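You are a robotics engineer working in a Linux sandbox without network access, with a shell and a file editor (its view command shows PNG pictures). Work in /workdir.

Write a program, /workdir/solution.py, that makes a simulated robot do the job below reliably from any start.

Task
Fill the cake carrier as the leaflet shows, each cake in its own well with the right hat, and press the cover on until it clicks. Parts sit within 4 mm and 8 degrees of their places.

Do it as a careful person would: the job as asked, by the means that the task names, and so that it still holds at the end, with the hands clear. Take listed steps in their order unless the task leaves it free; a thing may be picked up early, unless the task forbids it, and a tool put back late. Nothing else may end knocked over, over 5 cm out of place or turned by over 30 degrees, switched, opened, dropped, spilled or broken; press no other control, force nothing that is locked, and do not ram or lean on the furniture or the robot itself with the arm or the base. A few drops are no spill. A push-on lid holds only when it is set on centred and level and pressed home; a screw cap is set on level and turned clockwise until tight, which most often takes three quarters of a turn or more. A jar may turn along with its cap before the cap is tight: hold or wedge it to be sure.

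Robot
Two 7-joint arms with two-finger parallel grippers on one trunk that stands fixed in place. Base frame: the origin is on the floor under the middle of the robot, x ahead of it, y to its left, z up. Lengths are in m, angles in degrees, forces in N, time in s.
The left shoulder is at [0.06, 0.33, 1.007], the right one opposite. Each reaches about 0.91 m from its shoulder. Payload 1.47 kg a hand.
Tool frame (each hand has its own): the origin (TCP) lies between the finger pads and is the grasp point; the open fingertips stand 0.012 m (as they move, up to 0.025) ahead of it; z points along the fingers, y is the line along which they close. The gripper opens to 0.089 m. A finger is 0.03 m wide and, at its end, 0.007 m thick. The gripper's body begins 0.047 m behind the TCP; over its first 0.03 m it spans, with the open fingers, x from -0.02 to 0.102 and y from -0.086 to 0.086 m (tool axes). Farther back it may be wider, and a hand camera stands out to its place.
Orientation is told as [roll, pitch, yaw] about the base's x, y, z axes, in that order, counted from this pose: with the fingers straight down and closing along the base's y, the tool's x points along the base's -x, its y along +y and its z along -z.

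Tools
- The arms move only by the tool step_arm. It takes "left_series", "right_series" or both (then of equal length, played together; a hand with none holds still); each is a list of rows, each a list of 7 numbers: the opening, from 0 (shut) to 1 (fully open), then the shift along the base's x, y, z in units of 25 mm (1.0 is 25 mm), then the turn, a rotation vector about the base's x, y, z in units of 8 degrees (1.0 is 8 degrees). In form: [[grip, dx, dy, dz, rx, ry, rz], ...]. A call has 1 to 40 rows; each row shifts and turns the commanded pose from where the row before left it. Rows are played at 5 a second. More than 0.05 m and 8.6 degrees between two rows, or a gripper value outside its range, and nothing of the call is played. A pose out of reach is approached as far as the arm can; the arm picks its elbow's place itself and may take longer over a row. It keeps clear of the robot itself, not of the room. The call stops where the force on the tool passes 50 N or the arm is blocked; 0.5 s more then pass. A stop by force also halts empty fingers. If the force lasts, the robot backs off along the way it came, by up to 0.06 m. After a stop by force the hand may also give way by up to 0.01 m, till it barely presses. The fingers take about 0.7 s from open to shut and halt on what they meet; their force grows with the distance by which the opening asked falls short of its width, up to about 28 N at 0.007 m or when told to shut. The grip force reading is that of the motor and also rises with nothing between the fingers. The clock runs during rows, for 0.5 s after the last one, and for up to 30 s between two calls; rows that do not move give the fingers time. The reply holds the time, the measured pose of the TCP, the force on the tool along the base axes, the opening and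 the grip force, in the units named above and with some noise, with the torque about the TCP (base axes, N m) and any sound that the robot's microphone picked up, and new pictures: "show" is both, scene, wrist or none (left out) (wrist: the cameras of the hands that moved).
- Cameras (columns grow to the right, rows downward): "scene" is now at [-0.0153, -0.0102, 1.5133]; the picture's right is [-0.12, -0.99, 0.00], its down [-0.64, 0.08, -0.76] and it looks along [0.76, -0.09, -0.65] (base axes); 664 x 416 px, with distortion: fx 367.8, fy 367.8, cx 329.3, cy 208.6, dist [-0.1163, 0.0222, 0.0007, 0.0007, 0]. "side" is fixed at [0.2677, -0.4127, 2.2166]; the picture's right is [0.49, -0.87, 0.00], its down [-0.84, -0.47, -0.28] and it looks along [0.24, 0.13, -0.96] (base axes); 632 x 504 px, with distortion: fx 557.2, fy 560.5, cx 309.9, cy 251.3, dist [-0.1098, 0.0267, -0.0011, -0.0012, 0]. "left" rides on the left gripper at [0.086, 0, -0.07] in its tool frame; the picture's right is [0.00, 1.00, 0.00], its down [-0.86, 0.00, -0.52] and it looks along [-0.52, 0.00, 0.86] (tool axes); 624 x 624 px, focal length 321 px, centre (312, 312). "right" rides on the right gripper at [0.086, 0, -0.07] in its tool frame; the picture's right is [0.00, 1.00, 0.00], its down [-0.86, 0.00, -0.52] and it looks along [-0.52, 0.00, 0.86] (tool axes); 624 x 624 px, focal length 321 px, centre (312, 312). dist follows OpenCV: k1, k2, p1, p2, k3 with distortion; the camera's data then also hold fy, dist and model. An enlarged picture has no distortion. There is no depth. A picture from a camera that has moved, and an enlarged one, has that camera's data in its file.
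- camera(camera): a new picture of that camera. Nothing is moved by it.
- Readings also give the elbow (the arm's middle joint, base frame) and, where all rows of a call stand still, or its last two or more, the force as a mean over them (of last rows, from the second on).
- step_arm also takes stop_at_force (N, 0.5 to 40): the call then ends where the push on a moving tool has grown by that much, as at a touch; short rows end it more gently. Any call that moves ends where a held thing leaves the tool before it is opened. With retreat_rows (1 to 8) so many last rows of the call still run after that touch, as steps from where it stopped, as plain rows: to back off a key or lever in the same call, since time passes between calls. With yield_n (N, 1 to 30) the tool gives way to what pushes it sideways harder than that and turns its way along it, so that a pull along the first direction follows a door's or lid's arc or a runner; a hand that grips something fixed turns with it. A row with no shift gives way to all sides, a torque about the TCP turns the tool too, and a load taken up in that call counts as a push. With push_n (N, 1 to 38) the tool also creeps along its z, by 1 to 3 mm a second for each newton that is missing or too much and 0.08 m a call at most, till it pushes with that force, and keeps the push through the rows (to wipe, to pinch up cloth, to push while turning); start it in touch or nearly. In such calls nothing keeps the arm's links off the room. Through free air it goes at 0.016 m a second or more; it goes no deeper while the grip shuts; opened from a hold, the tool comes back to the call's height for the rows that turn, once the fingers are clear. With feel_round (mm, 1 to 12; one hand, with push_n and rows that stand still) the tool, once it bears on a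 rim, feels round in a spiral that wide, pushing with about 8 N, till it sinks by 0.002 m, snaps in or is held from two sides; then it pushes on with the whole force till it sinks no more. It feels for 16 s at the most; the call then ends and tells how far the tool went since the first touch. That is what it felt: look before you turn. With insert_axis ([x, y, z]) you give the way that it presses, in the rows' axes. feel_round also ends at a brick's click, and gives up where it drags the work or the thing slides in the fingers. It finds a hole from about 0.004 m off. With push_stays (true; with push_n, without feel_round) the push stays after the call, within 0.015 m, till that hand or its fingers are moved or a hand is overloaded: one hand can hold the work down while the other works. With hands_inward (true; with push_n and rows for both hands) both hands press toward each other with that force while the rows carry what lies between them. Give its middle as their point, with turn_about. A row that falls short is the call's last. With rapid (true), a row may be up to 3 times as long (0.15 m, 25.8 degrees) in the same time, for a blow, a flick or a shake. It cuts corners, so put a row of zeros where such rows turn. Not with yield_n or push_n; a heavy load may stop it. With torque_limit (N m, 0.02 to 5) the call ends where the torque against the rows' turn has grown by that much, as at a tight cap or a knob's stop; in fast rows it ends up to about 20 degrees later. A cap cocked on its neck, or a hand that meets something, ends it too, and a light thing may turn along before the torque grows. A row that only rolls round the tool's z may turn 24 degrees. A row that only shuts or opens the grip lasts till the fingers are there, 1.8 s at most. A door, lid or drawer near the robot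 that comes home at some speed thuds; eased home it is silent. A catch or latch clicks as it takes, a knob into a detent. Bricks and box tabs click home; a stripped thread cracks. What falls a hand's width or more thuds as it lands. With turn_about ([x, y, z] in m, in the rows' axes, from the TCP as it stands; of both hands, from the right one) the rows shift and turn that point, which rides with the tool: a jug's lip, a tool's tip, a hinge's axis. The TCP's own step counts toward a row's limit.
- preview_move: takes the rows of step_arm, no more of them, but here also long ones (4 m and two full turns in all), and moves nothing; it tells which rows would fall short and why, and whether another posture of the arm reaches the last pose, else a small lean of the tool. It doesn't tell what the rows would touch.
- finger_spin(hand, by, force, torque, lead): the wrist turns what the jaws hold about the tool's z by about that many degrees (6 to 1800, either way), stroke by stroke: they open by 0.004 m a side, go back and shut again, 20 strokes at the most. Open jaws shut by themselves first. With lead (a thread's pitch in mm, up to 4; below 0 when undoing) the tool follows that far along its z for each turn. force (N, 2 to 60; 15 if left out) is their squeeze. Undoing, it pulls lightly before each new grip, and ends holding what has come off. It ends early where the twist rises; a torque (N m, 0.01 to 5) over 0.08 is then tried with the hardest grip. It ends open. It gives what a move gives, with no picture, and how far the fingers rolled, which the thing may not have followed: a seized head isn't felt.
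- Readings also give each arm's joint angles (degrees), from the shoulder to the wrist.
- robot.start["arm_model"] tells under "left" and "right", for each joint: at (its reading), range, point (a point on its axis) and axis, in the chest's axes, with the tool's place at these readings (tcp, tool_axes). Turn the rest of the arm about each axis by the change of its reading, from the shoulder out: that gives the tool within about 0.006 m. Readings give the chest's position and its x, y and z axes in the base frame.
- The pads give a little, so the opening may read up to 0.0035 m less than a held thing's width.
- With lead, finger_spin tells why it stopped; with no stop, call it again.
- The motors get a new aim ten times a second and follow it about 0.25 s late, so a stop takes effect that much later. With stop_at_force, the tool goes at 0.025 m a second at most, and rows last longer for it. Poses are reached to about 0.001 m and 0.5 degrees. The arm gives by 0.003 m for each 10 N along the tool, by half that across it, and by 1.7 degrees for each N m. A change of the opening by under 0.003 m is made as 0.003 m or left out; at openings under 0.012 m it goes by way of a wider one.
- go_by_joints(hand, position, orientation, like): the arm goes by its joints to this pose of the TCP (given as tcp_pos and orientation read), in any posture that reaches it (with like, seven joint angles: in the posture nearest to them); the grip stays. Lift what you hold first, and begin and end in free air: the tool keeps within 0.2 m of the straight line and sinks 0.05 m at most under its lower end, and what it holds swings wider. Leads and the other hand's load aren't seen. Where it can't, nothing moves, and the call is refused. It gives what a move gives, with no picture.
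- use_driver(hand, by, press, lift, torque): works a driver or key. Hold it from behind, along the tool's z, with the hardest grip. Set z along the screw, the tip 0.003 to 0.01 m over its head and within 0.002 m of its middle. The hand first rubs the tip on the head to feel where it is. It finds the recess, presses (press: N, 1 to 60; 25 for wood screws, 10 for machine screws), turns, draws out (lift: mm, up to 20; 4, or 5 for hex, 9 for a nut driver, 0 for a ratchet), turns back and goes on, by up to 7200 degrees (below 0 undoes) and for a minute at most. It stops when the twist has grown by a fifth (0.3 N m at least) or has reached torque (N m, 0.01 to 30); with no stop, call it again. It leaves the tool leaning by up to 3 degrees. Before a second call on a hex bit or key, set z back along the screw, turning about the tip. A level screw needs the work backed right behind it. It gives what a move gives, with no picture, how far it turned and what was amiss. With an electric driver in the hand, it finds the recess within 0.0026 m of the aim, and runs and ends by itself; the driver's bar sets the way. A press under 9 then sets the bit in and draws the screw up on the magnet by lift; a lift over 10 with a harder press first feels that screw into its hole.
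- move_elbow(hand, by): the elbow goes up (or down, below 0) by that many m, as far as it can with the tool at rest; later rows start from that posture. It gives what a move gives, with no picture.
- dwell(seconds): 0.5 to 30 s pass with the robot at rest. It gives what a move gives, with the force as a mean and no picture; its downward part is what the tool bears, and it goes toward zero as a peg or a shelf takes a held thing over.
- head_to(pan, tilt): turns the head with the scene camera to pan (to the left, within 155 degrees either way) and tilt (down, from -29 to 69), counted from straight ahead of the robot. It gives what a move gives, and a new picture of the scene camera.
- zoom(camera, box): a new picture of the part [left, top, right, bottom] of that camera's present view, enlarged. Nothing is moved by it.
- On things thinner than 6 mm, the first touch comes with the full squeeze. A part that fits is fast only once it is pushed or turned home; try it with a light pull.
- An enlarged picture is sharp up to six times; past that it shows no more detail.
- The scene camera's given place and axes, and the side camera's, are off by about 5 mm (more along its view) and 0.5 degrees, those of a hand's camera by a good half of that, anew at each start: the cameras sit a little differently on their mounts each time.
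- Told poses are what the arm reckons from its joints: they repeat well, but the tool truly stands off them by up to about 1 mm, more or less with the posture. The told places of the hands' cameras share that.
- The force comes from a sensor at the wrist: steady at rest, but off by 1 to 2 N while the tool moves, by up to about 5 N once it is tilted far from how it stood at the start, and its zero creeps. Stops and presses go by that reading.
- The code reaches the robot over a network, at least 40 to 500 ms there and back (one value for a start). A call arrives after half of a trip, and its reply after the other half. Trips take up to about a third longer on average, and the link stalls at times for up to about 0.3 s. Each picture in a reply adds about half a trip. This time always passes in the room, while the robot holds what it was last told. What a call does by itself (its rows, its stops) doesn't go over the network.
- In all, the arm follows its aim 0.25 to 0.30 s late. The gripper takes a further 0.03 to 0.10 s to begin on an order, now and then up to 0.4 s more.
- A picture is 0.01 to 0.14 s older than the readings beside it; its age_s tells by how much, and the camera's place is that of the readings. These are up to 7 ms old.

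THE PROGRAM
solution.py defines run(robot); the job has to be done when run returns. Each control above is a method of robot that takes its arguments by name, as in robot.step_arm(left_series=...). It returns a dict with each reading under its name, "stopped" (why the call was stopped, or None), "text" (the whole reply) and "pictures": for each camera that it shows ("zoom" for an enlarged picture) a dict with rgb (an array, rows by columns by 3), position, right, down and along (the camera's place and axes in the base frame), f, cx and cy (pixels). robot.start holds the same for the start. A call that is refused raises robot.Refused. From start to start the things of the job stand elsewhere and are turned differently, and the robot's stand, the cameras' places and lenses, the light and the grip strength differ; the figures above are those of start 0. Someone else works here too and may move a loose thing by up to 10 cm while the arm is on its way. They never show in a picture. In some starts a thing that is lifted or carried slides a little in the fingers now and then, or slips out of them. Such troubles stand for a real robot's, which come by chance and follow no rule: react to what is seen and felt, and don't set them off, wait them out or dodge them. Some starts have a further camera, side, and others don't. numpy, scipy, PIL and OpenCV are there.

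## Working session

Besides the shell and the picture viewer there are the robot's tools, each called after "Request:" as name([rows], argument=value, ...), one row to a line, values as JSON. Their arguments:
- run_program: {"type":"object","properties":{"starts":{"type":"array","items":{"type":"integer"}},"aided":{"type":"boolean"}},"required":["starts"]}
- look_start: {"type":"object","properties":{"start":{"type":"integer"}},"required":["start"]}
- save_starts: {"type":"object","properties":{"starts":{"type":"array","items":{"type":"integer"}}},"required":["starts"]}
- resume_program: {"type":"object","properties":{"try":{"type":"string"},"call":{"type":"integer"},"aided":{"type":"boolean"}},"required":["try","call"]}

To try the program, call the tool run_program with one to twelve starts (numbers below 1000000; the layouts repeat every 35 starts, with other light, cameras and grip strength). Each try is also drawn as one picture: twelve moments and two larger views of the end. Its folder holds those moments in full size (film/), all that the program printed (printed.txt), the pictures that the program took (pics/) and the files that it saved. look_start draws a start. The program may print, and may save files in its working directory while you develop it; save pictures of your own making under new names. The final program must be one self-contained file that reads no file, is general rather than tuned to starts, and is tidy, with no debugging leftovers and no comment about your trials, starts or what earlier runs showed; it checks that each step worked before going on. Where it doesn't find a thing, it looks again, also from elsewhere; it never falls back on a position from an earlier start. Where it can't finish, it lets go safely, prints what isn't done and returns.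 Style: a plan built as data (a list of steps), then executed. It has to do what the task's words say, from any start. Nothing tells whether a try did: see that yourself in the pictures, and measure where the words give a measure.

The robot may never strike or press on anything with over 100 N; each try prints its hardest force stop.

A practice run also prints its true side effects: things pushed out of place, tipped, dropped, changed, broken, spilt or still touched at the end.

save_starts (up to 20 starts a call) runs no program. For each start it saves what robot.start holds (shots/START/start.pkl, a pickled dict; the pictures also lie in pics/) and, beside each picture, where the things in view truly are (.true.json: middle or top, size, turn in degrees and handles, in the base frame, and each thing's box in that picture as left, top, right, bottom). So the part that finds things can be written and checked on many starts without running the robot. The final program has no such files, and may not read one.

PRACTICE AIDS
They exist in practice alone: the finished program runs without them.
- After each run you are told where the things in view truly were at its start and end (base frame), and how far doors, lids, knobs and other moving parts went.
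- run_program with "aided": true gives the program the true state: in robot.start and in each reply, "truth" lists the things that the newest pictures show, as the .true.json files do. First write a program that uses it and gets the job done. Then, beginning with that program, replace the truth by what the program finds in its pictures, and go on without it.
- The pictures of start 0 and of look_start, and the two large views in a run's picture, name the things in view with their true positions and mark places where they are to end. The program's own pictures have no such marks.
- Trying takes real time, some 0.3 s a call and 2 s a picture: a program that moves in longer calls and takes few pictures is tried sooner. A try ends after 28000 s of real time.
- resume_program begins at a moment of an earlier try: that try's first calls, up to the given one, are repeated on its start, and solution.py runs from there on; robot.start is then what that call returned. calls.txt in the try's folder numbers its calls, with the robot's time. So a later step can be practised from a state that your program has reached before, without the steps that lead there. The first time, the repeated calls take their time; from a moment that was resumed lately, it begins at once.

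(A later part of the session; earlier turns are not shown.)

```bash
cd /workdir && cat src/f_job.py
```

```text
# ---------------------------------------------------------------- the job

# Where the cameras survey the table from: the hand, the place along the table and the lean. The first two are homes.
STATIONS = (("right", -0.42, 12), ("left", 0.38, 0), ("left", 0.1, 15), ("right", -0.17, -5))
# The least share of its edges by which a thing counts as found, and by which a known one counts as still there.
SEEN = {"base": 0.35, "insert": 0.35, "cover": 0.41, "block": 0.3, "sheet": 0.2, "leaflet": 0.3, "cake": 0.5,
        "hat": 0.5}
SEEN_AGAIN = 0.35
# The share from which a part needs no closer look.
SURE = {"insert": 0.65, "cover": 0.55, "cake": 0.7, "hat": 0.7}
# The force that counts as a touch, and how far above its seat a part that has gone in may meet that.
TOUCH = {"insert": 6, "cover": 6, "block": 6, "cake": 3, "hat": 2.5}
ENTERED = {"insert": 0.004, "cover": 0.007, "cake": 0.009, "hat": 0.004}
# To draw a wedged hat out: the forces on the block and on the hat, and the opening that grips it.
HOLD_DOWN, PULL, PULL_SQUEEZE = 33, 15, 0.012
# For each kind on its seat: the height that the fingers stay above, how far it may sink, and the hovering height.
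SEATING = {"insert": (0.022, 0, 0.08), "cake": (0.023, 0, 0.08), "hat": (0.0505, 0.008, 0.08),
           "cover": (0, 0, COVER_RISE)}
# The opening at which the camera sees enough between the fingers.
PEEP = 0.038
IN_HAND_SLACK = (0.004, 0.0005, 0.004, 1.5, 8, 1.5)
# Ways in which a thing may have swung or slid in the fingers.
SWAYS = [np.eye(4), shift(z=0.006), shift(x=-0.006)]
SWAYS += [turn(axis, way * degrees) for degrees in range(6, 31, 6) for axis in (X, Y) for way in (1, -1)]
SEATED_SLACK = (0.004, 0.004, 0.001, 1, 1, 1)
FREE_SLACK = (0.006, 0.006, 0.012, 12, 12, 12)
# So many tries in a row may bring the job no further before it is given up.
TRIES = 8


@dataclass(eq=False)
class Step:
    """A part to be set on its seat, which is given in the frame of an earlier step's part."""
    kind: str
    colour: str = ""
    host: "Step" = None
    seat: np.ndarray = None
    thing: Thing = None

    def __str__(self):
        return f"{self.colour} {self.kind}".strip()

    @property
    def place(self):
        deck, sink, rise = SEATING[self.kind]
        return Place(self.host.thing.pose @ self.seat, TABLE_Z + deck, sink, self.host.thing, rise)


def make_plan(base, recipe, left, right):
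    """The leaflet's steps; far wells come first, so that no hand reaches over what is already in place."""
    wells = apply(base.pose, WELLS)
    first = Step("base", thing=base)
    insert = Step("insert", host=first, seat=shift(z=FLOOR))
    cakes = [Step("cake", flavour, insert, shift(*well)) for well, (flavour, _) in zip(WELLS, recipe)]
    hats = [Step("hat", colour, cake, shift(z=CAKE_TOP)) for cake, (_, colour) in zip(cakes, recipe)]
    return [first, insert, *(cakes[i] for i in np.argsort(-norm(wells - left))),
            *(hats[i] for i in np.argsort(-norm(wells - right))), Step("cover", host=first, seat=shift(z=FLOOR))]


@dataclass
class Load:
    """What a hand holds, and where it came from."""
    hand: Hand
    thing: Thing
    grip: Grip
    origin: Place


class Job:
    def __init__(self, robot):
        self.robot = robot
        self.hands = {}
        for name in ("left", "right"):
            self.hands[name] = Hand(robot, name, self.hands)
        self.room = Room(list(self.hands.values()))
        self.plan, self.views, self.earlier, self.load = [], [], [], None
        self.base = self.block_home = None
        self.chance = np.random.default_rng(0)

    # ---- moving about

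    def partner_boxes(self, hand):
        other = self.room.partner(hand)
        return other.boxes(other.joints, other.opening, BERTH)

    def swing(self, hand, posture, opening):
        """Bring an arm to a posture through free air; the fingers close before it and open after it."""
        if hand.pose[2, 3] < TABLE_Z + 0.07:
            hand.lift(shift(z=Place.rise) @ hand.aim)
        hand.grip(min(hand.opening, opening))
        balls, thing = hand_balls(hand.opening), None
        if self.load and self.load.hand is hand:
            thing, grip = self.load.thing, self.load.grip
            balls = np.vstack([hand_balls(grip.width), carried(inverse(grip.pose), thing.balls())])
        solids = Solids(self.room.boxes(hand, 0.055, self.partner_boxes(hand)) + self.room.others(thing))
        for via in hand.route(hand.joints, posture, balls, solids):
            hand.go(via)
        hand.grip(opening)

    def park(self, hand):
        if not hand.parked:
            self.swing(hand, hand.home, FULL_WIDTH)

    def travel(self, hand, posture, opening=FULL_WIDTH):
        self.park(self.room.partner(hand))
        self.swing(hand, posture, opening)

    # ---- looking

    def inspect(self, point, radius, distance, leans=(0, 15, 30, -25, 40), earlier=()):
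        hand, posture = self.room.viewpoint(point, distance, leans, earlier)
        if posture is None:
            return None
        self.travel(hand, posture)
        return hand.zoom(point, radius)

    def sees(self, thing, *views, slack=None):
        """Measure a known thing anew, with what may lie before it masked out; tells whether it is there."""
        views = [view.copy() for view in views]
        for view, other in itertools.product(views, self.room.things):
            opaque = not other.shape.turns or (self.load and other is self.load.thing and other.kind != "cover")
            nearer = norm(other.middle - view.eye) < norm(thing.middle - view.eye) - 0.005
            if other is not thing and opaque and (nearer or other.middle[2] > thing.middle[2] - 0.003):
                view.hide(other.hull())
        before = thing.pose
        seen = thing.measure(views, slack) > SEEN_AGAIN
        thing.pose = thing.pose if seen else before
        return seen

    def close_up(self, hand, thing):
        return hand.zoom(thing.middle, thing.radius + 0.015)

    def find_table(self):
        picture = self.robot.start["pictures"]["scene"]
        for pan, down in ((0, 45), (-15, 50), (15, 40), (0, 55)):
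            table, score = find_table(View(picture, wood_gains(picture)))
            if score > 0.4:
                return table
            picture = self.robot.head_to(pan=pan, tilt=down)["pictures"]["scene"]
        raise Trouble("the table is not to be seen")

    def overview(self):
        """Pictures of the whole table, from a little elsewhere each time."""
        room, pictures = self.room, []
        room.table = self.find_table() if room.table is None else room.table
        self.earlier = (self.loose() + self.earlier)[:40]
        room.things, room.kept_free, room.found = [], [], set()
        for k, (name, y, lean) in enumerate(STATIONS):
            hand, at = self.hands[name], np.array([0.15, y, 0.47])
            if self.views and k > 1:
                at += self.chance.uniform((-0.06, -0.12, -0.03), (0.06, 0.08, 0.03))
            at = np.maximum(apply(room.table, [at])[0], (0.42, -9, 0))
            poses = [camera_pose(at, heading(room.table[:, 0]) + aside, lean) for aside in (0, 12, -12)]
            options = [hand.posture(pose, hand_balls(FULL_WIDTH), Solids(room.boxes(hand))) for pose in poses]
            posture = min(options, key=lambda option: option[1])[0]
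            if posture is not None:
                self.travel(hand, posture)
                hand.home = posture if k < 2 else hand.home
                pictures.append((hand, hand.picture()))
        if not self.views:
            for name, hand in self.hands.items():
                hand.calibrate([self.robot.start["pictures"][name]] + [one for h, one in pictures if h is hand])
        self.views = [hand.view(picture) for hand, picture in pictures]

    def guesses(self, part, count):
        """Where things like a part may be: as all pictures show it, as it was before, as single pictures show it."""
        area = apply(self.room.table, [[0.3, 0, 0]])[0], (0.4, 0.66)
        yield from find(self.views, part, *area, count)
        for guess in (part.at(one.pose) for one in self.earlier if one.is_a(part)):
            self.sees(guess, *self.views)
            yield guess
        if part.kind in SEATING:
            singles = [one for view in self.views for one in find([view], part, *area, count + 2)]
            yield from sorted(singles, key=lambda one: -one.share)

    def look_closer(self, guess):
        """What near pictures show at a guess. It takes two unless the thing plainly lies on the table."""
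        big, views = bool(guess.shape.turns), []
        area = guess.middle, (0.1, 0.1) if big else (0.045, 0.045)

        def look():
            view = self.inspect(guess.middle, *((0.25, 0.36) if big else (0.085, 0.25)), earlier=views)
            if view:
                for known in filter(guess.is_a, self.room.things):
                    view.hide(known.hull())
                views.append(view)
            return view

        if not look():
            return []
        found = find(views, guess, *area, 2)
        found = [thing for thing in found if thing.share > SURE[thing.kind] and not self.over_base(thing)]
        perched = list(filter(self.room.perched, found))
        if perched or not found:
            look()
            found = [thing for thing in found if thing not in perched] + (self.fallen(guess, views, area) or perched)
        return [self.check_wedged(thing, views) for thing in found]

    def fallen(self, part, views, area):
        """The thing like a part that the pictures show best, however it lies, as a list of one or none."""
        def best(candidates):
            odd = [(score, part.at(pose)) for score, pose in candidates]
            seen = [(score, thing) for score, thing in odd
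                    if self.sees(thing, *views, slack=FREE_SLACK) and not self.room.afloat(thing)]
            return [thing for _, thing in sorted(seen, key=lambda one: -one[1].share - one[0] / 5)[:1]]

        found = best(part.candidates(views, *area, 2, part.odd_rests())[:24])
        if found and part.kind == "cake":
            overturned = best((0, pose) for pose in shift(*found[0].middle) @ CAKE_OVERTURNED)
            return [cake for cake in overturned if cake.share > max(found[0].share, SURE["cake"])] or found
        return found

    def check_wedged(self, thing, views):
        """A hat that sticks in the block beside the holes is wedged."""
        block = self.room.holder(thing)
        if block:
            self.sees(block, *views)
            thing.wedged = norm((apply(block.pose, BLOCK_HOLES) - thing.pose[:3, 3])[:, :2]).min() > 0.0016
        return thing

    def over_base(self, thing):
        return self.base is not None and thing.is_over(self.base)

    def search(self, kind, colour="", count=1):
        """Add so many loose things of a kind to the room; hats and parts that look doubtful get a closer look."""
        part, found, tried = Thing(kind, colour), [], []
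        known = [thing for thing in self.room.things if thing.is_a(part)]

        def apart(thing, others, distance):
            return all(norm(thing.middle - other.middle) > distance for other in others)

        for guess in self.guesses(part, count + len(known)):
            if not apart(guess, known + found + tried, 0.03):
                continue
            tried.append(guess)
            doubtful = kind in SURE and (guess.share < SURE[kind] or tilt(guess.pose) > 12 or self.over_base(guess))
            for thing in self.look_closer(guess) if doubtful or kind == "hat" else [guess]:
                if len(found) < count and thing.share > SEEN[kind] and apart(thing, known + found, 0.02):
                    self.room.things.append(thing)
                    self.room.found.add(kind)
                    found.append(thing)
            if len(found) == count or len(tried) == count + 6:
                break
        return found

    def require(self, kind, colour="", count=1):
        found = self.search(kind, colour, count)
        if len(found) < count:
            raise Trouble(f"no {Thing(kind, colour)} is to be seen")
        return found[0]

    def read_recipe(self, leaflet):
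        plan_at = (leaflet.pose @ LEAFLET_PLAN)[:3, 3]
        for distance in (0.35, 0.28, 0.42):
            view = self.inspect(plan_at, 0.1, distance, (40, 25))
            recipe = read_leaflet(view, leaflet) if view else None
            if recipe:
                return recipe
        raise Trouble("the leaflet cannot be read")

    def survey(self):
        """Find everything, make the plan if there is none yet, and see which of its steps are done."""
        self.overview()
        leaflet = self.require("leaflet")
        for block in [self.require("block")] if self.block_home else self.search("block"):
            align(block, next((one for one in self.earlier if one.kind == "block"), block).pose)
        self.search("sheet")
        cover = self.require("cover")
        if self.over_base(cover):
            self.room.things += [step.thing for step in self.plan if step.thing]
            self.set_aside(cover)
            return self.survey()
        self.base = self.require("base")
        for view in self.views:
            view.hide(apply(leaflet.pose @ LEAFLET_SHEET, grid((-0.21, 0.21), (0.015, 0.297), 0)))
        if not self.plan:
            shoulders = (hand.shoulder for hand in self.hands.values())
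            self.plan = make_plan(self.base, self.read_recipe(leaflet), *shoulders)
        self.plan[0].thing = align(self.base, self.plan[0].thing.pose)
        for step in self.done():
            step.thing.pose = step.place.pose
            self.room.things.append(step.thing)
        self.views.append(self.review())
        wanted = [(step.kind, step.colour) for step in self.undone()[:-1]]
        for part in dict.fromkeys(wanted):
            self.require(*part, wanted.count(part))

    def review(self):
        """Look into the carrier from above: a step counts as done if its part is on its seat. Gives the picture."""
        view = self.inspect(self.base.middle, 0.17, 0.28)
        if not view or not self.sees(self.base, view):
            raise Trouble("the base is not where it was")
        for step in self.plan[1:-1]:
            thing, known = step.thing or Thing(step.kind, step.colour), bool(step.thing)
            self.room.things = [other for other in self.room.things if other is not thing]
            step.thing = None
            if step.host.thing and self.seated(thing, step, view) and (known or self.confirm(thing, step, view)):
                step.thing = thing
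                self.room.things.append(thing)
        return view

    def confirm(self, thing, step, view):
        """Whether a part that has turned up on its seat in a view plainly sits there, also as seen from the side."""
        if thing.share < SURE[thing.kind]:
            return False
        side = self.inspect(thing.middle, thing.radius + 0.015, 0.25, (15, 30, 0, -25), [view])
< truncated lines 308-312 >
...f.sees(thing, view, slack=SEATED_SLACK if thing.kind == "cake" else None)
        off = thing.pose[:3, 3] - seat[:3, 3]
        fine = fine and norm(off[:2]) < 0.004 and abs(off[2]) < 0.005 and tilt(thing.pose) < 8
        if fine:
            thing.pose = planar(*thing.pose[:2, 3], heading(thing.pose[:, 0]), seat[2, 3])
        return fine

    # ---- handling

    def pick(self, thing, goal):
        """Take a thing up; gives where to put it: at the goal, or at a spot from which it can be taken there."""
        for _ in range(5):
            _, rough, place = self.room.transfer(thing, goal)
            if not rough:
                self.make_room(thing, goal)
                continue
            self.room.tried.append(rough)
            self.travel(rough.hand, rough.posture, rough.grip.approach)
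            take = self.draw_out if rough.helper else self.seize
            if take(thing, rough):
                rough.hand.lift(shift(z=self.load.origin.rise) @ rough.hand.aim)
                return place
        raise Trouble(f"there is no way to take the {thing}")

    def seize(self, thing, rough):
        """From above a thing, measure it, go down and grip it; tells whether the chosen way was still free."""
        hand, grip = rough.hand, rough.grip
        if hand.opening < PEEP and self.room.gap(carried(hand.pose, hand_balls(PEEP)), thing) > 0.003:
            hand.grip(PEEP)
        if not self.sees(thing, self.close_up(hand, thing)):
            raise Trouble(f"the {thing} is not where it was")
        hand.grip(grip.approach)
        site = self.room.site(thing)
        origin = Place(thing.pose, sink=0.002, rise=site.rise)
        fine = self.room.reach(hand, thing, grip, site, False, rough.pose, self.partner_boxes(hand))
        if fine.cost == np.inf or norm(fine.pose[:3, 3] - rough.pose[:3, 3]) > 0.012:
            return False
        above = shift(z=origin.rise) @ fine.pose
        hand.line(above)
        if hand.lower(fine.pose, max(TOUCH[thing.kind], 3)) > 0.003:
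            hand.lift(above)
            return False
        hand.grip(grip.squeeze)
        self.load = Load(hand, thing, grip, origin)
        if thing.kind == "block":
            self.block_home = self.block_home or origin
        if not self.holding() or abs(hand.read("width") - grip.width) > 0.004:
            self.release(above)
            raise Trouble(f"the grip on the {thing} missed")
        return True

    def hold_down(self, block, press):
        """Bear on the block with shut fingers."""
        hand = press.hand
        self.block_home = self.block_home or Place(block.pose, sink=0.002)
        self.swing(hand, press.posture, 0)
        hand.line(shift(z=Place.rise) @ press.pose, rest=2)
        if abs(hand.lower(shift(z=-0.01) @ press.pose, 4) - 0.01) > 0.005:
            raise Trouble(f"the {block} is not where it was")
        hand.bear_down(HOLD_DOWN)

    def draw_out(self, hat, rough):
        """Ease a wedged hat out of the block with a gentle, steady pull, gripping it anew as it comes."""
        hand = rough.hand
        self.hold_down(self.room.holder(hat), rough.helper)
        for _ in range(12):
            if not self.seize(hat, rough):
                return False
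            hand.grip(PULL_SQUEEZE)
            start, idle = hand.pose, hand.read("contact_force")[2]
            rough = replace(rough, pose=start)
            for _ in range(10):
                rough.helper.hand.bear_down(HOLD_DOWN)
                hand.bear(idle - PULL)
                if not self.holding():
                    break
                if hand.pose[2, 3] > start[2, 3] + 0.018:
                    return True
            hand.line(hand.pose, 0.004)
            self.release(shift(z=Place.rise) @ start)
        raise Trouble(f"the {hat} does not come out of the block")

    def carry(self, thing, goal):
        """Take a thing up with a grip that can set it down at the goal, by way of other spots if need be."""
        self.clear(thing, goal)
        for _ in range(3):
            place = self.pick(thing, goal)
            if place is goal:
                return
            self.release(self.set_down(place))
        raise Trouble(f"no grip takes the {thing} to its place")

    def bring(self, thing, goal):
        self.carry(thing, goal)
        self.release(self.set_down(goal))

    def set_aside(self, thing):
        self.room.kept_free.append((shift(*self.base.middle), (0, 0, 0), 0.18))
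        self.release(self.set_down(self.pick(thing, None)))
        self.room.kept_free = []

    def shut_in(self, thing):
        """Whether the cakes and hats that are in place keep the hands from a loose part."""
        parts = [step.thing for step in self.done() if step.colour]
        room = self.room.without(self.movable(thing))
        return bool(parts and not room.transfer(thing, None)[1] and room.without(parts).transfer(thing, None)[1])

    def dig_out(self, stray):
        """Set aside a part that has fallen into or behind the carrier, after those that leave the fingers no room."""
        while self.shut_in(stray):
            done = sorted(self.done(), key=lambda step: norm(step.thing.middle - stray.middle - 0.2 * Z))
            topmost = (step for step in done if step.colour and not any(other.host is step for other in done))
            step = next((step for step in topmost if self.room.transfer(step.thing, None)[1]), None)
            if not step:
                break
            neighbour, step.thing = step.thing, None
            self.set_aside(neighbour)
        self.set_aside(stray)

    def make_room(self, thing, goal):
        """Move what keeps the hands from a thing or its goal; that may be the block in which it is wedged."""
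        other, spot = self.room.clearing(thing, goal, self.movable(thing))
        if not spot:
            raise Trouble(f"there is no way to take the {thing}")
        self.bring(other, spot)

    def holding(self):
        hand = self.load.hand

        def felt():
            return hand.read("width") > 0.0015 and hand.read("finger_force") > 0.8

        for _ in range(2):
            if not felt():
                hand.line(hand.aim, rest=3)
        return felt()

    def check_hold(self):
        if not self.holding():
            raise Trouble(f"the {self.load.thing} slipped out of the fingers")

    def release(self, above):
        hand, grip = self.load.hand, self.load.grip
        self.load = None
        hand.grip(grip.release)
        hand.lift(above)

    def measure_hold(self):
        """See how the held thing really lies in the fingers."""
        load = self.load
        thing = load.thing
        thing.pose = load.hand.pose @ inverse(load.grip.pose)
        view = self.close_up(load.hand, thing)
        self.check_hold()
        across = load.grip.pose[:3, 1]
        squashed = frame(np.eye(3) - thing.shape.squash * np.outer(across, across))
        pinch, fits = shift(z=tip_ahead(load.grip.width) - 0.005), []
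        for sway in SWAYS:
            for first_reach in (0.003, 0.008):
                pose = view.tool @ pinch @ sway @ inverse(load.grip.pose @ pinch) @ squashed
                for reach in (first_reach, 0.003):
                    pose, share = fit([view], thing.shape.edges, pose, IN_HAND_SLACK, np.geomspace(reach, 0.001, 4),
                                      view.tool[:3, :3])
                fits.append((share + 0.05 * (sway is SWAYS[0]), pose))
            share, pose = max(fits, key=lambda one: one[0])
            if share > 0.65:
                break
        if share > SEEN_AGAIN:
            thing.pose, thing.share = pose @ inverse(squashed), share
            load.grip = replace(load.grip, pose=inverse(thing.pose) @ view.tool)
        return share > SEEN_AGAIN

    def set_down(self, place):
        """Lower the held thing onto a place, or onto the seat of a step; gives the pose to withdraw to."""
        load, step = self.load, place if isinstance(place, Step) else None
        hand, thing = load.hand, load.thing
        place = step.place if step else place
        rough = None
        for _ in range(5):
            self.check_hold()
            if not rough:
                rough = self.room.reach(hand, thing, load.grip, place, True)
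                if rough.cost == np.inf:
                    break
                self.travel(hand, rough.posture, hand.opening)
            if not self.measure_hold() and step:
                raise Trouble(f"the {thing} is not to be seen in the fingers")
            if step:
                self.check_host(hand, place.host)
                place = step.place
            fine = self.room.reach(hand, thing, load.grip, place, True, rough.pose)
            if fine.cost == np.inf:
                rough = None
                continue
            above = shift(z=place.rise) @ fine.pose
            hand.line(above)
            self.check_hold()
            short = hand.lower(fine.pose, TOUCH[thing.kind])
            self.check_hold()
            if short < (ENTERED[thing.kind] if step else 0.009):
                thing.pose = load.origin.pose
                self.room.move(thing, place.pose)
                return above
            hand.lift(above)
        raise Trouble(f"the {thing} does not go into its place")

    def check_host(self, hand, host):
        """Measure what the held thing is to be set on; the other hand looks where the insert hides the base."""
        if self.load.thing.kind == "insert":
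            twin = host.at(host.pose)
            there = self.sees(twin, self.close_up(self.room.partner(hand), twin))
            there = there and norm(twin.middle - host.middle) < 0.008 and angle(twin.pose, host.pose) < 3
        else:
            there = self.sees(host, self.close_up(hand, host), slack=LEVEL_SLACK)
        if not there:
            raise Trouble(f"the {host} is not where it was")

    def press(self):
        """Press the held cover down until it clicks."""
        hand = self.load.hand
        for force in (30, 36, 40):
            hand.line(shift(z=-0.045) @ hand.aim, 0.002, stop_at_force=force)
            if "snap" in hand.reply["text"]:
                return True
        return False

    def clear(self, thing, place):
        """Set aside the parts that lie where a thing is to go, or that it would shut in."""
        coming = thing.at(place.pose)
        for other in self.loose():
            if other is not thing and other.kind in SEATING and self.room.hampers(coming, other):
                self.room.kept_free = coming.boxes()
                self.set_aside(other)

    def loose(self):
        placed = [step.thing for step in self.plan]
        return [thing for thing in self.room.things if thing not in placed]

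    def movable(self, thing):
        return [other for other in self.loose() if other is not thing and other.kind in GRIPS]

    def do(self, step):
        choice = [thing for thing in self.loose() if thing.is_a(step)]
        thing = min(choice, key=lambda one: self.room.transfer(one, step.place)[0]) if choice[1:] else choice[0]
        self.carry(thing, step.place)
        hand, above = self.load.hand, self.set_down(step)
        if step.kind == "cover" and self.press():
            step.thing = thing
        self.release(above)
        if step.kind != "cover" and self.seated(thing, step, self.close_up(hand, thing)):
            step.thing = thing
        if not step.thing:
            raise Trouble(f"the {thing} does not sit right")
        self.room.tried = []

    def put_block_back(self):
        for block in (thing for thing in self.room.things if thing.kind == "block" and self.block_home):
            off = inverse(self.block_home.pose) @ block.pose
            if norm(off[:3, 3]) > 0.02 or angle(off, np.eye(4)) > 10:
                self.bring(block, self.block_home)

    def check_cover(self):
        """Glance at the loose cover: it is tall enough to be in the arms' way if it has been moved."""
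        for cover in (thing for thing in self.loose() if thing.kind == "cover"):
            hand = min(self.hands.values(), key=lambda one: norm(one.tool_pose(one.home)[:3, 3] - cover.middle))
            self.park(hand)
            if not self.sees(cover, self.close_up(hand, cover)):
                raise Trouble("the cover is not where it was")

    def done(self):
        return [step for step in self.plan[1:] if step.thing]

    def undone(self):
        return [step for step in self.plan if not step.thing]

    def work(self):
        self.survey()
        for thing in self.loose():
            if thing.colour and (self.over_base(thing) or self.shut_in(thing)):
                self.dig_out(thing)
        for step in self.undone():
            if step.kind == "cover":
                self.put_block_back()
                self.review()
                if self.undone() != [step]:
                    raise Trouble(f"the {self.undone()[0]} has left its place")
            self.do(step)
            self.check_cover()

    def let_go(self):
        """Put down what is held, where it came from or wherever there is room, and bring both arms home."""
        if self.load and self.holding():
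            load = self.load
            places = [load.origin] + self.room.spots(load.thing, load.origin.pose[:3, 3])[:300]
            places = (place for place in places
                      if self.room.reach(load.hand, load.thing, load.grip, place, True).cost < np.inf)
            for place in itertools.islice(places, 3):
                try:
                    self.release(self.set_down(place))
                    break
                except Trouble as trouble:
                    print(trouble)
        if self.load:
            hand = self.load.hand
            above = shift(z=max(TABLE_Z + 0.12 - hand.pose[2, 3], 0)) @ hand.pose
            if self.holding():
                hand.line(shift(z=-0.25) @ hand.pose, 0.002, stop_at_force=3)
            self.earlier.insert(0, self.load.thing.at(planar(*hand.pose[:2, 3], 0)))
            self.release(above)
        for hand in sorted(self.hands.values(), key=lambda hand: hand.parked):
            self.park(hand)


def align(thing, like):
    """The thing, which looks the same from both ends, told by the pose that is nearer to an earlier one."""
    poses = thing.pose @ symmetries(2)
    thing.pose = poses[angle(poses, like).argmin()]
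    return thing


def run(robot):
    job, fewest, tries = Job(robot), np.inf, 0
    while fewest and tries < TRIES:
        for task in (job.work, job.let_go):
            try:
                task()
            except (Trouble, robot.Refused) as trouble:
                print(trouble)
        tries += 1
        if job.plan and len(job.undone()) < fewest:
            fewest, tries = len(job.undone()), 0
    if fewest:
        print("Not in place:", ", ".join(map(str, job.undone())) or "everything")
    else:
        print("The carrier is filled and its cover has clicked home.")
```

```bash
cd /workdir && cat src/e_room.py
```

```text
# ---------------------------------------------------------------- planning grips

@dataclass(eq=False)
class Grip:
    """The tool's pose in a thing's frame, the openings that go with it and how far it may be rolled."""
    pose: np.ndarray
    width: float
    squeeze: float
    approach: float
    release: float
    roll: float
    cost: float

    def balls(self, placing):
        return np.vstack([hand_balls(self.width), hand_balls(self.release if placing else self.approach)])

    def poses(self, thing, place, placing, eased=False):
        """The tool poses that have this grip on the thing at a place, from above and clear of the deck."""
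        poses, balls = place.pose @ symmetries(thing.shape.turns or 36) @ self.pose, self.balls(placing)
        poses = poses[(np.abs(poses[:, 2, 1]) < np.sin(np.radians(self.roll))) & (poses[:, 2, 2] < -0.08)]
        lacking = place.deck - (apply(poses, balls[:, :3])[..., 2] - balls[:, 3]).min(1)
        poses[:, 2, 3] += np.maximum(lacking, 0)
        return poses[lacking < 0.0003 + (max(place.sink + 0.003, 0.008 * placing) if eased else place.sink)]


def grips(height, jaws, leans, slides=(0.0,), depths=(0.006,), yaw=0, skew=0, cost=0.0, flip=False):
    """Grips on a point of the thing's axis that lies slide off the pads' middle and depth behind their tips.

    leans maps each lean to its cost; later slides and depths cost more than earlier ones.
    With flip, each also comes with the camera on the other side.
    """
    return [Grip(shift(z=height) @ turn(X, skew) @ tool(yaw, lean) @ shift(-slide, 0, depth - tip_ahead(jaws[0]))
                 @ turn(Z, half_turn), *jaws, cost + extra + 0.12 * i + 0.2 * j)
            for lean, extra in leans.items() for i, slide in enumerate(slides) for j, depth in enumerate(depths)
            for half_turn in (0, 180)[:1 + flip]]


# The width held; the openings to squeeze, to approach and to let go; the greatest roll.
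TAB_ENDS = (0.06, 0, 0.08, 0.075, 30)
TAB_FACES = (0.013, 0, 0.04, 0.03, 30)
HANDLE = (0.016, 0, 0.046, 0.04, 45)
HANDLE_ASKEW = (0.018, 0, 0.046, 0.04, 65)
CAKE = (0.046, 0.045, 0.066, 0.06, 13)
CAKE_TIGHT = (0.046, 0.045, 0.06, 0.06, 28)
BAND = (0.024, 0.018, 0.038, 0.036, 25)
BAND_TIGHT = (0.024, 0.018, 0.032, 0.032, 35)
CONE = (0.015, 0.008, 0.028, 0.026, 35)
PICK = (0.003, 0, 0.012, 0.012, 45)
BLOCK = (0.05, 0, 0.075, 0.07, 5)
SHUT = (0, 0, 0, 0, 5)
# Grips that cost this much serve only to fetch a thing out of a place where no other grip gets at it.
AWKWARD = 6
GRIPS = {
    "insert": grips(0.034, TAB_ENDS, {10: 0, 25: 0, 35: 0.05, 45: 0.2}, yaw=90)
    + grips(0.034, TAB_FACES, {0: 0, 20: 0, 35: 0.05, 45: 0.2}),
    "cover": grips(0.136, HANDLE, {0: 0, 15: 0.1, 30: 0.4, 45: 1.2, 58: AWKWARD, 68: AWKWARD})
    + [grip for skew in (-56, -47, -36, -25, 25, 36, 47, 56) for grip in grips(
        0.136, HANDLE_ASKEW, {0: 0, 25: 0.2, 45: 0.5}, depths=(0.008,), skew=skew, cost=AWKWARD + abs(skew) / 20)],
    "cake": grips(0.028, CAKE, {10: 0.2, 25: 0, 35: 0.1, 45: 0.3, 70: 1}, (-0.002, -0.007), (0.006, 0.004))
    + grips(0.03, CAKE_TIGHT, dict.fromkeys((0, 20, 35, 50, 62, 70), 0), (-0.002, -0.008, 0.005), (0.004, 0.001),
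            cost=AWKWARD)
    + grips(0.024, CAKE_TIGHT, dict.fromkeys(range(85, 150, 15), 0), (0, -0.007, 0.007), (0.005, 0.002),
            cost=AWKWARD, flip=True),
    "hat": grips(0.0045, BAND, {66: 0, 72: 0, 78: 0.05}, (-0.004, -0.007, -0.01), (0.004, 0.002))
    + grips(0.0065, BAND, {60: 0.2, 72: 0}, (-0.012,), (0.004,), cost=0.3)
    + grips(0.0045, BAND, {92: 0, 105: 0, 120: 0.1, 135: 0.3}, (0.0, 0.008), (0.005, 0.0025), flip=True)
    + grips(0.0045, BAND, {92: 0, 105: 0}, (-0.01,), (0.003,), cost=0.3, flip=True)
    + grips(0.023, CONE, {60: 0, 90: 0, 110: 0}, (-0.013,), (0.004,), cost=2, flip=True)
    + grips(-0.009, PICK, {92: 0, 105: 0, 120: 0.1, 135: 0.2}, (0.009,), (0.006, 0.003), cost=2, flip=True)
    + grips(0.0045, BAND_TIGHT, dict.fromkeys(range(45, 140, 15), 0), (0, 0.008, -0.008, 0.013, -0.013), (0.002,),
            cost=AWKWARD, flip=True),
    "block": [replace(grip, pose=shift(x) @ grip.pose) for x in (0, -0.04, 0.04, -0.07, 0.07) for yaw in (0, 180)
              for grip in grips(0.014, BLOCK, {0: 0, 30: 0.1, 50: 0.3}, yaw=yaw, cost=15 * abs(x))],
}
PRESSES = grips(0, SHUT, {15: 0, 35: 0, 55: 0.2}, (-0.015,), (0,))
# What a hand keeps clear of the other one when both are at work.
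BERTH = 0.022
COVER_RISE = 0.115


@dataclass
class Reach:
    """A hand at a thing: the tool's pose, and the arm's posture when it hovers above that."""
    hand: Hand
    grip: Grip
    pose: np.ndarray
    posture: np.ndarray
    cost: float
    helper: "Reach" = None


@dataclass
class Place:
    """Where a thing is or is to go: the fingers stay above the deck and may let it sink the last bit."""
    pose: np.ndarray
    deck: float = TABLE_Z
    sink: float = 0.0
    host: Thing = None
    rise: float = 0.08


@dataclass
class Room:
    """The table with the things on it, and the ways to take hold of them."""
    hands: list
    table: np.ndarray = None
    things: list = field(default_factory=list)
    tried: list = field(default_factory=list)
    kept_free: list = field(default_factory=list)
    found: set = field(default_factory=set)

    def partner(self, hand):
        return next(one for one in self.hands if one is not hand)

    def boxes(self, hand, height=0.0, partner=None):
        """The table, barred up to a height above it, the wall, the trunk and the other arm (at home or as given).

        Until the tall things are found, all the room that they may take is barred too.
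        """
        other = self.partner(hand)
        boxes = [(self.table @ shift(0.375, 0, -0.1), (0.375, 0.6, 0.1 + height), 0),
                 (self.table @ shift(0, 1.114, 0), (2, 0.5, 2), 0),
                 (shift(-0.3, 0, 0.6), (0.46, 0.5, 0.16), 0), (shift(-0.15, 0, 1), (0, 0, 0.6), 0.05)]
        boxes += partner or other.boxes(other.home, FULL_WIDTH, 0.045)
        tall = {"cover": (self.table @ shift(0.375, 0, 0), (0.375, 0.6, 0.18), 0),
                "leaflet": (self.table @ shift(0.62, 0.15, 0), (0.22, 0.4, 0.35), 0)}
        return boxes + [part for kind, part in tall.items() if kind not in self.found]

    def others(self, *skip):
        return [part for thing in self.things if thing not in skip for part in thing.boxes()]

    def reach(self, hand, thing, grip, place, placing, like=None, partner=None):
        """The best way for a hand to have this grip on the thing at a place.

        With like, an earlier choice is brought up to date: the tool keeps about that turn and the margins are eased.
        """
        leeway = 0.0 if like is None else 0.0015
        poses, balls = grip.poses(thing, place, placing, like is not None), grip.balls(placing)
        poses = poses[norm(apply(poses, [-Arm.HAND * Z])[:, 0] - hand.shoulder) < 0.72]
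        turned = np.zeros(len(poses)) if like is None else angle(poses, like)
        poses, turned = poses[turned < 16], turned[turned < 16]
        best = Reach(hand, grip, None, None, np.inf)
        if not len(poses):
            return best
        boxes = self.boxes(hand, partner=partner) + self.others(thing, place.host)
        boxes += place.host.boxes()[1:] if place.host else []
        near, points = Solids(boxes[1:]), apply(poses, balls[:, :3])
        gaps = np.min([near.gap(points + Z * lift, balls[:, 3]) for lift in (0, 0.012, 0.03, 0.055)], 0)
        outward = unit((poses[:, :3, 3] - hand.shoulder) * (1, 1, 0))
        costs = 2 * np.exp(-np.abs(gaps) / 0.003) + 3 * poses[:, 2, 1] ** 2 + grip.cost + turned / 30
        costs += hand.overreach(place.pose[:3, 3])
        sights = unit(place.pose[:3, 3] - apply(poses, [CAMERA_AT])[:, 0] - Z * place.rise)
        costs += 8 * np.maximum(sights @ place.pose[:3, 2] - 0.75, 0) * (not placing)
        order = np.argsort(costs - (poses[:, :3, 2] * outward).sum(1) - 0.2 * (poses[:, :3, 0] * outward).sum(1))
        solids, tried = Solids(boxes), 0
        for k in order[gaps[order] > 0.0012 - leeway][:8]:
            low, strain = hand.posture(poses[k], balls, solids, bare=True)
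            if low is not None:
                high, more = hand.posture(shift(z=place.rise) @ poses[k], balls, solids, low, 1.0, bare=True)
                cost = costs[k] + (strain + more) / 2
                if cost < best.cost:
                    best = Reach(hand, grip, poses[k], high, cost)
                tried += high is not None
            if tried == 2:
                break
        return best

    def reaches(self, thing, place, placing, dearest=AWKWARD):
        """All that is feasible of the hands and grips, cheapest first; what was tried before costs more."""
        found = [self.reach(hand, thing, grip, place, placing)
                 for hand in self.hands for grip in GRIPS[thing.kind] if grip.cost < dearest]
        for one, old in itertools.product(found, self.tried):
            one.cost += (one.hand is old.hand) * (0.1 + 0.3 * np.exp(-angle(one.grip.pose, old.grip.pose) / 20))
        return sorted((one for one in found if one.cost < np.inf), key=lambda one: one.cost)

    def holder(self, thing):
        """The block, if the thing is a hat that sticks in it."""
        for block in self.things:
            if (thing.kind, block.kind) == ("hat", "block") and tilt(thing.pose) < 25:
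                if (np.abs((inverse(block.pose) @ thing.pose)[:3, 3]) < (0.14, 0.025, 0.045)).all():
                    return block
        return None

    def gap(self, balls, *skip):
        """The clearance of some balls from the things on the table."""
        return Solids(self.others(*skip)).gap(balls[None, :, :3], balls[:, 3])[0]

    def perched(self, thing):
        """Whether a loose cake or hat is so near to something else that it may well lie on that."""
        return thing.colour and not self.holder(thing) and self.gap(carried(thing.pose, thing.balls()), thing) < 0.003

    def afloat(self, thing):
        """Whether a cake or hat would have nothing to rest on where it seems to be."""
        balls = carried(thing.pose, thing.balls())
        return thing.colour and min(self.gap(balls, thing), (balls[:, 2] - balls[:, 3]).min() - TABLE_Z) > 0.015

    def helper(self, thing, pull):
        """The best way for the other hand to hold the block down while a hat is pulled out of it."""
        block, hand = self.holder(thing), self.partner(pull.hand)
        puller = pull.hand.boxes(pull.posture, pull.grip.approach, BERTH, Place.rise)
        hole, options = (inverse(block.pose) @ thing.pose)[0, 3], []
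        for offset, grip in itertools.product((-0.1, -0.075, -0.055, 0.055, 0.075, 0.1), PRESSES):
            beyond = 0.14 - np.sign(offset) * (hole + offset)
            if beyond > 0.8 * abs(offset):
                place = Place(block.pose @ shift(hole + offset, 0, BLOCK_TOP), TABLE_Z + BLOCK_TOP, 0.003, block)
                options.append(self.reach(hand, Thing("hat"), grip, place, False, partner=puller))
                options[-1].cost += abs(offset) / beyond
        return min(options, key=lambda one: one.cost)

    def site(self, thing):
        block = self.holder(thing)
        if block:
            return Place(thing.pose, TABLE_Z + BLOCK_TOP + 0.001, 0.002, block)
        covers = thing.kind == "cover" and any(other.kind == "base" and thing.is_over(other) for other in self.things)
        return Place(thing.pose, rise=COVER_RISE if covers else Place.rise)

    def picks(self, thing, dearest=AWKWARD):
        """The ways to pick a thing up, cheapest first; a wedged hat takes a grip on its band and a helper."""
        picks = self.reaches(thing, self.site(thing), False, dearest)
        if not (thing.wedged and self.holder(thing)):
            return picks
        pulls = [replace(one, helper=self.helper(thing, one)) for one in varied(picks) if one.grip.width == BAND[0]]
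        for one in pulls:
            one.cost += one.helper.cost / 2
        return sorted((one for one in pulls if one.cost < np.inf), key=lambda one: one.cost)

    def move(self, thing, pose):
        """Take note that a thing has come to another pose, with what sticks in it."""
        for rider in [one for one in self.things if self.holder(one) is thing]:
            rider.pose = pose @ inverse(thing.pose) @ rider.pose
        thing.pose = pose

    def without(self, absent):
        return replace(self, things=[thing for thing in self.things if thing not in absent])

    def effort(self, thing, goal, dearest):
        """The least cost of taking a thing up plus that of setting it down at the goal, whatever the grips."""
        ends = [self.picks(thing, dearest)] + ([self.reaches(thing, goal, True)] if goal else [])
        return sum(reaches[0].cost if reaches else np.inf for reaches in ends)

    def clearing(self, thing, goal, movable):
        """One of the movable things and a spot for it that help to get a thing to its goal, or two Nones."""
        absent = sorted(movable, key=lambda one: (one.kind != "block", -norm(one.middle - thing.middle)))
        dearest = AWKWARD if self.without(absent).effort(thing, goal, AWKWARD) < np.inf else np.inf
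        for other in list(absent):
            rest = [one for one in absent if one is not other]
            if self.without(rest).effort(thing, goal, dearest) < np.inf:
                absent = rest
        if self.without(absent).effort(thing, goal, dearest) == np.inf:
            return None, None
        between = np.mean([hand.shoulder for hand in self.hands], 0) + 0.42 * X
        for other in reversed(absent):
            room, home, options = self.without([one for one in absent if one is not other]), other.pose, []
            picks = varied(self.picks(other) or self.picks(other, np.inf))
            for spot in self.spots(other, between if other is self.holder(thing) else other.middle)[:1000]:
                cost = min((self.reach(one.hand, other, one.grip, spot, True).cost for one in picks), default=np.inf)
                if cost < np.inf:
                    self.move(other, spot.pose)
                    cost += room.effort(thing, goal, dearest)
                    self.move(other, home)
                options += [(cost, spot)] * int(cost < np.inf)
                if len(options) == 8:
                    break
            if options:
                return other, min(options, key=lambda option: option[0])[1]
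        return None, None

    def hampers(self, coming, thing):
        """Whether something that is yet to come would meet a thing on its way down, or leave no grip for it."""
        balls = carried(thing.pose, thing.balls())
        if Solids(coming.boxes()).gap(balls[:, :3] - np.outer((0, 0.015, 0.03), Z)[:, None], balls[:, 3]).min() < 0.001:
            return True
        if norm(coming.middle - thing.middle) > 0.16 or self.holder(thing):
            return False
        return not replace(self, things=self.things + [coming]).picks(thing) and bool(self.transfer(thing, None)[1])

    def spots(self, thing, towards, rest=np.eye(4)):
        """Free places on the bare table, those with room round them and near a point first."""
        rest, balls = HAT_LYING if thing.kind == "hat" else rest, thing.balls()
        centres = apply(self.table, grid(np.arange(0.07, 0.6, 0.04), np.arange(-0.52, 0.5, 0.04), 0))
        yaws = np.arange(0, 360 / max(thing.shape.turns, 1), 30) if thing.shape.turns or tilt(rest) else [0]
        poses = np.array([planar(x, y, yaw) @ rest for x, y, _ in centres for yaw in yaws])
        points = apply(poses, balls[:, :3])
        gaps = Solids(self.others(thing) + self.kept_free).gap(points, balls[:, 3])
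        on_table = np.abs(apply(inverse(self.table), points.reshape(-1, 3)) - (0.375, 0, 0)) < (0.355, 0.58, 1)
        fine = (gaps > 0.01) & on_table.reshape(len(poses), -1).all(1)
        order = np.argsort(norm(poses[:, :2, 3] - towards[:2]) - 6 * gaps)
        sink = 0.008 if thing.kind == "hat" else 0.002
        return [Place(poses[k], sink=sink) for k in order[fine[order]]]

    def viewpoint(self, point, distance, leans, earlier=()):
        """The hand and the posture that have a camera on a point most easily, from another side than earlier views."""
        options = [(np.inf, None, None)]
        for hand in self.hands:
            solids = Solids(self.boxes(hand, 0.1) + self.others())
            for (rank, lean), aside in itertools.product(enumerate(leans), (0, 25, -25, 70, -70)):
                yaw = heading(point - hand.shoulder) + aside
                place = point + apply(turn(Z, yaw) @ turn(Y, -lean - 8), [Z * distance])[0]
                if all(unit(place - point) @ unit(view.eye - point) < 0.95 for view in earlier):
                    posture, cost = hand.posture(camera_pose(place, yaw, lean), hand_balls(FULL_WIDTH), solids)
                    options.append((cost + rank + 0.3 * hand.parked + hand.overreach(point), hand, posture))
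        return min(options, key=lambda option: option[0])[1:]

    def transfer(self, thing, goal):
        """How to pick a thing up and where to put it: (cost, reach, place), at the goal or at a spot on the way."""
        for dearest in (AWKWARD, np.inf):
            best = self.best_transfer(thing, goal, dearest)
            if best[1]:
                return best
        return self.turn_over(thing) if thing.kind == "cake" and tilt(thing.pose) > 45 else best

    def turn_over(self, cake):
        """A transfer that lays a fallen cake on its side, such that a plain grip can then set it upright."""
        options, spots = [(np.inf, None, None)], self.spots(cake, cake.middle, CAKE_LYING)[:300]
        picks = varied(one for one in self.picks(cake, np.inf) if spots and len(one.grip.poses(cake, spots[0], True)))
        for spot, pick in itertools.product(spots, picks):
            cost = pick.cost + self.reach(pick.hand, cake, pick.grip, spot, True).cost
            if cost < np.inf:
                options += [(cost + onward.cost, pick, spot) for onward in self.reaches(cake, spot, False)[:1]]
            if len(options) > 20:
                break
        return min(options, key=lambda option: option[0])

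    def best_transfer(self, thing, goal, dearest):
        picks = self.picks(thing, dearest)
        if not picks:
            return np.inf, None, None
        finals = self.reaches(thing, goal, True) if goal else []
        options = [(pick.cost + final.cost, pick, goal) for pick in picks for final in finals
                   if (pick.hand, pick.grip) == (final.hand, final.grip)]
        direct = min(options, key=lambda option: option[0], default=(np.inf, None, None))
        if direct[0] < 5 or (goal and not finals):
            return direct
        options, spots = [direct], self.spots(thing, (goal.pose if goal else thing.pose)[:3, 3])
        for k, spot in enumerate(spots[:1000]):
            if not k:
                picks = varied(pick for pick in picks if len(pick.grip.poses(thing, spot, True)))
                finals = varied(final for final in finals if len(final.grip.poses(thing, Place(spot.pose), False)))
            onward = min((final.cost + self.reach(final.hand, thing, final.grip, Place(spot.pose), False).cost
                          for final in finals), default=np.inf if goal else 0)
            if onward < 7 and picks:
                cost, pick = min(((pick.cost + self.reach(pick.hand, thing, pick.grip, spot, True).cost, pick)
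                                  for pick in picks), key=lambda option: option[0])
                if cost < np.inf:
                    options.append((2 + onward + cost / 2, pick, spot))
            if len(options) > 6:
                break
        return min(options, key=lambda option: option[0])


def varied(reaches):
    """The cheapest of each hand and turn of the grip among reaches sorted by cost."""
    kinds = {}
    for one in reaches:
        kinds.setdefault((one.hand, *np.round(one.grip.pose[:3, :3], 2).ravel()), one)
    return list(kinds.values())[:8]
```

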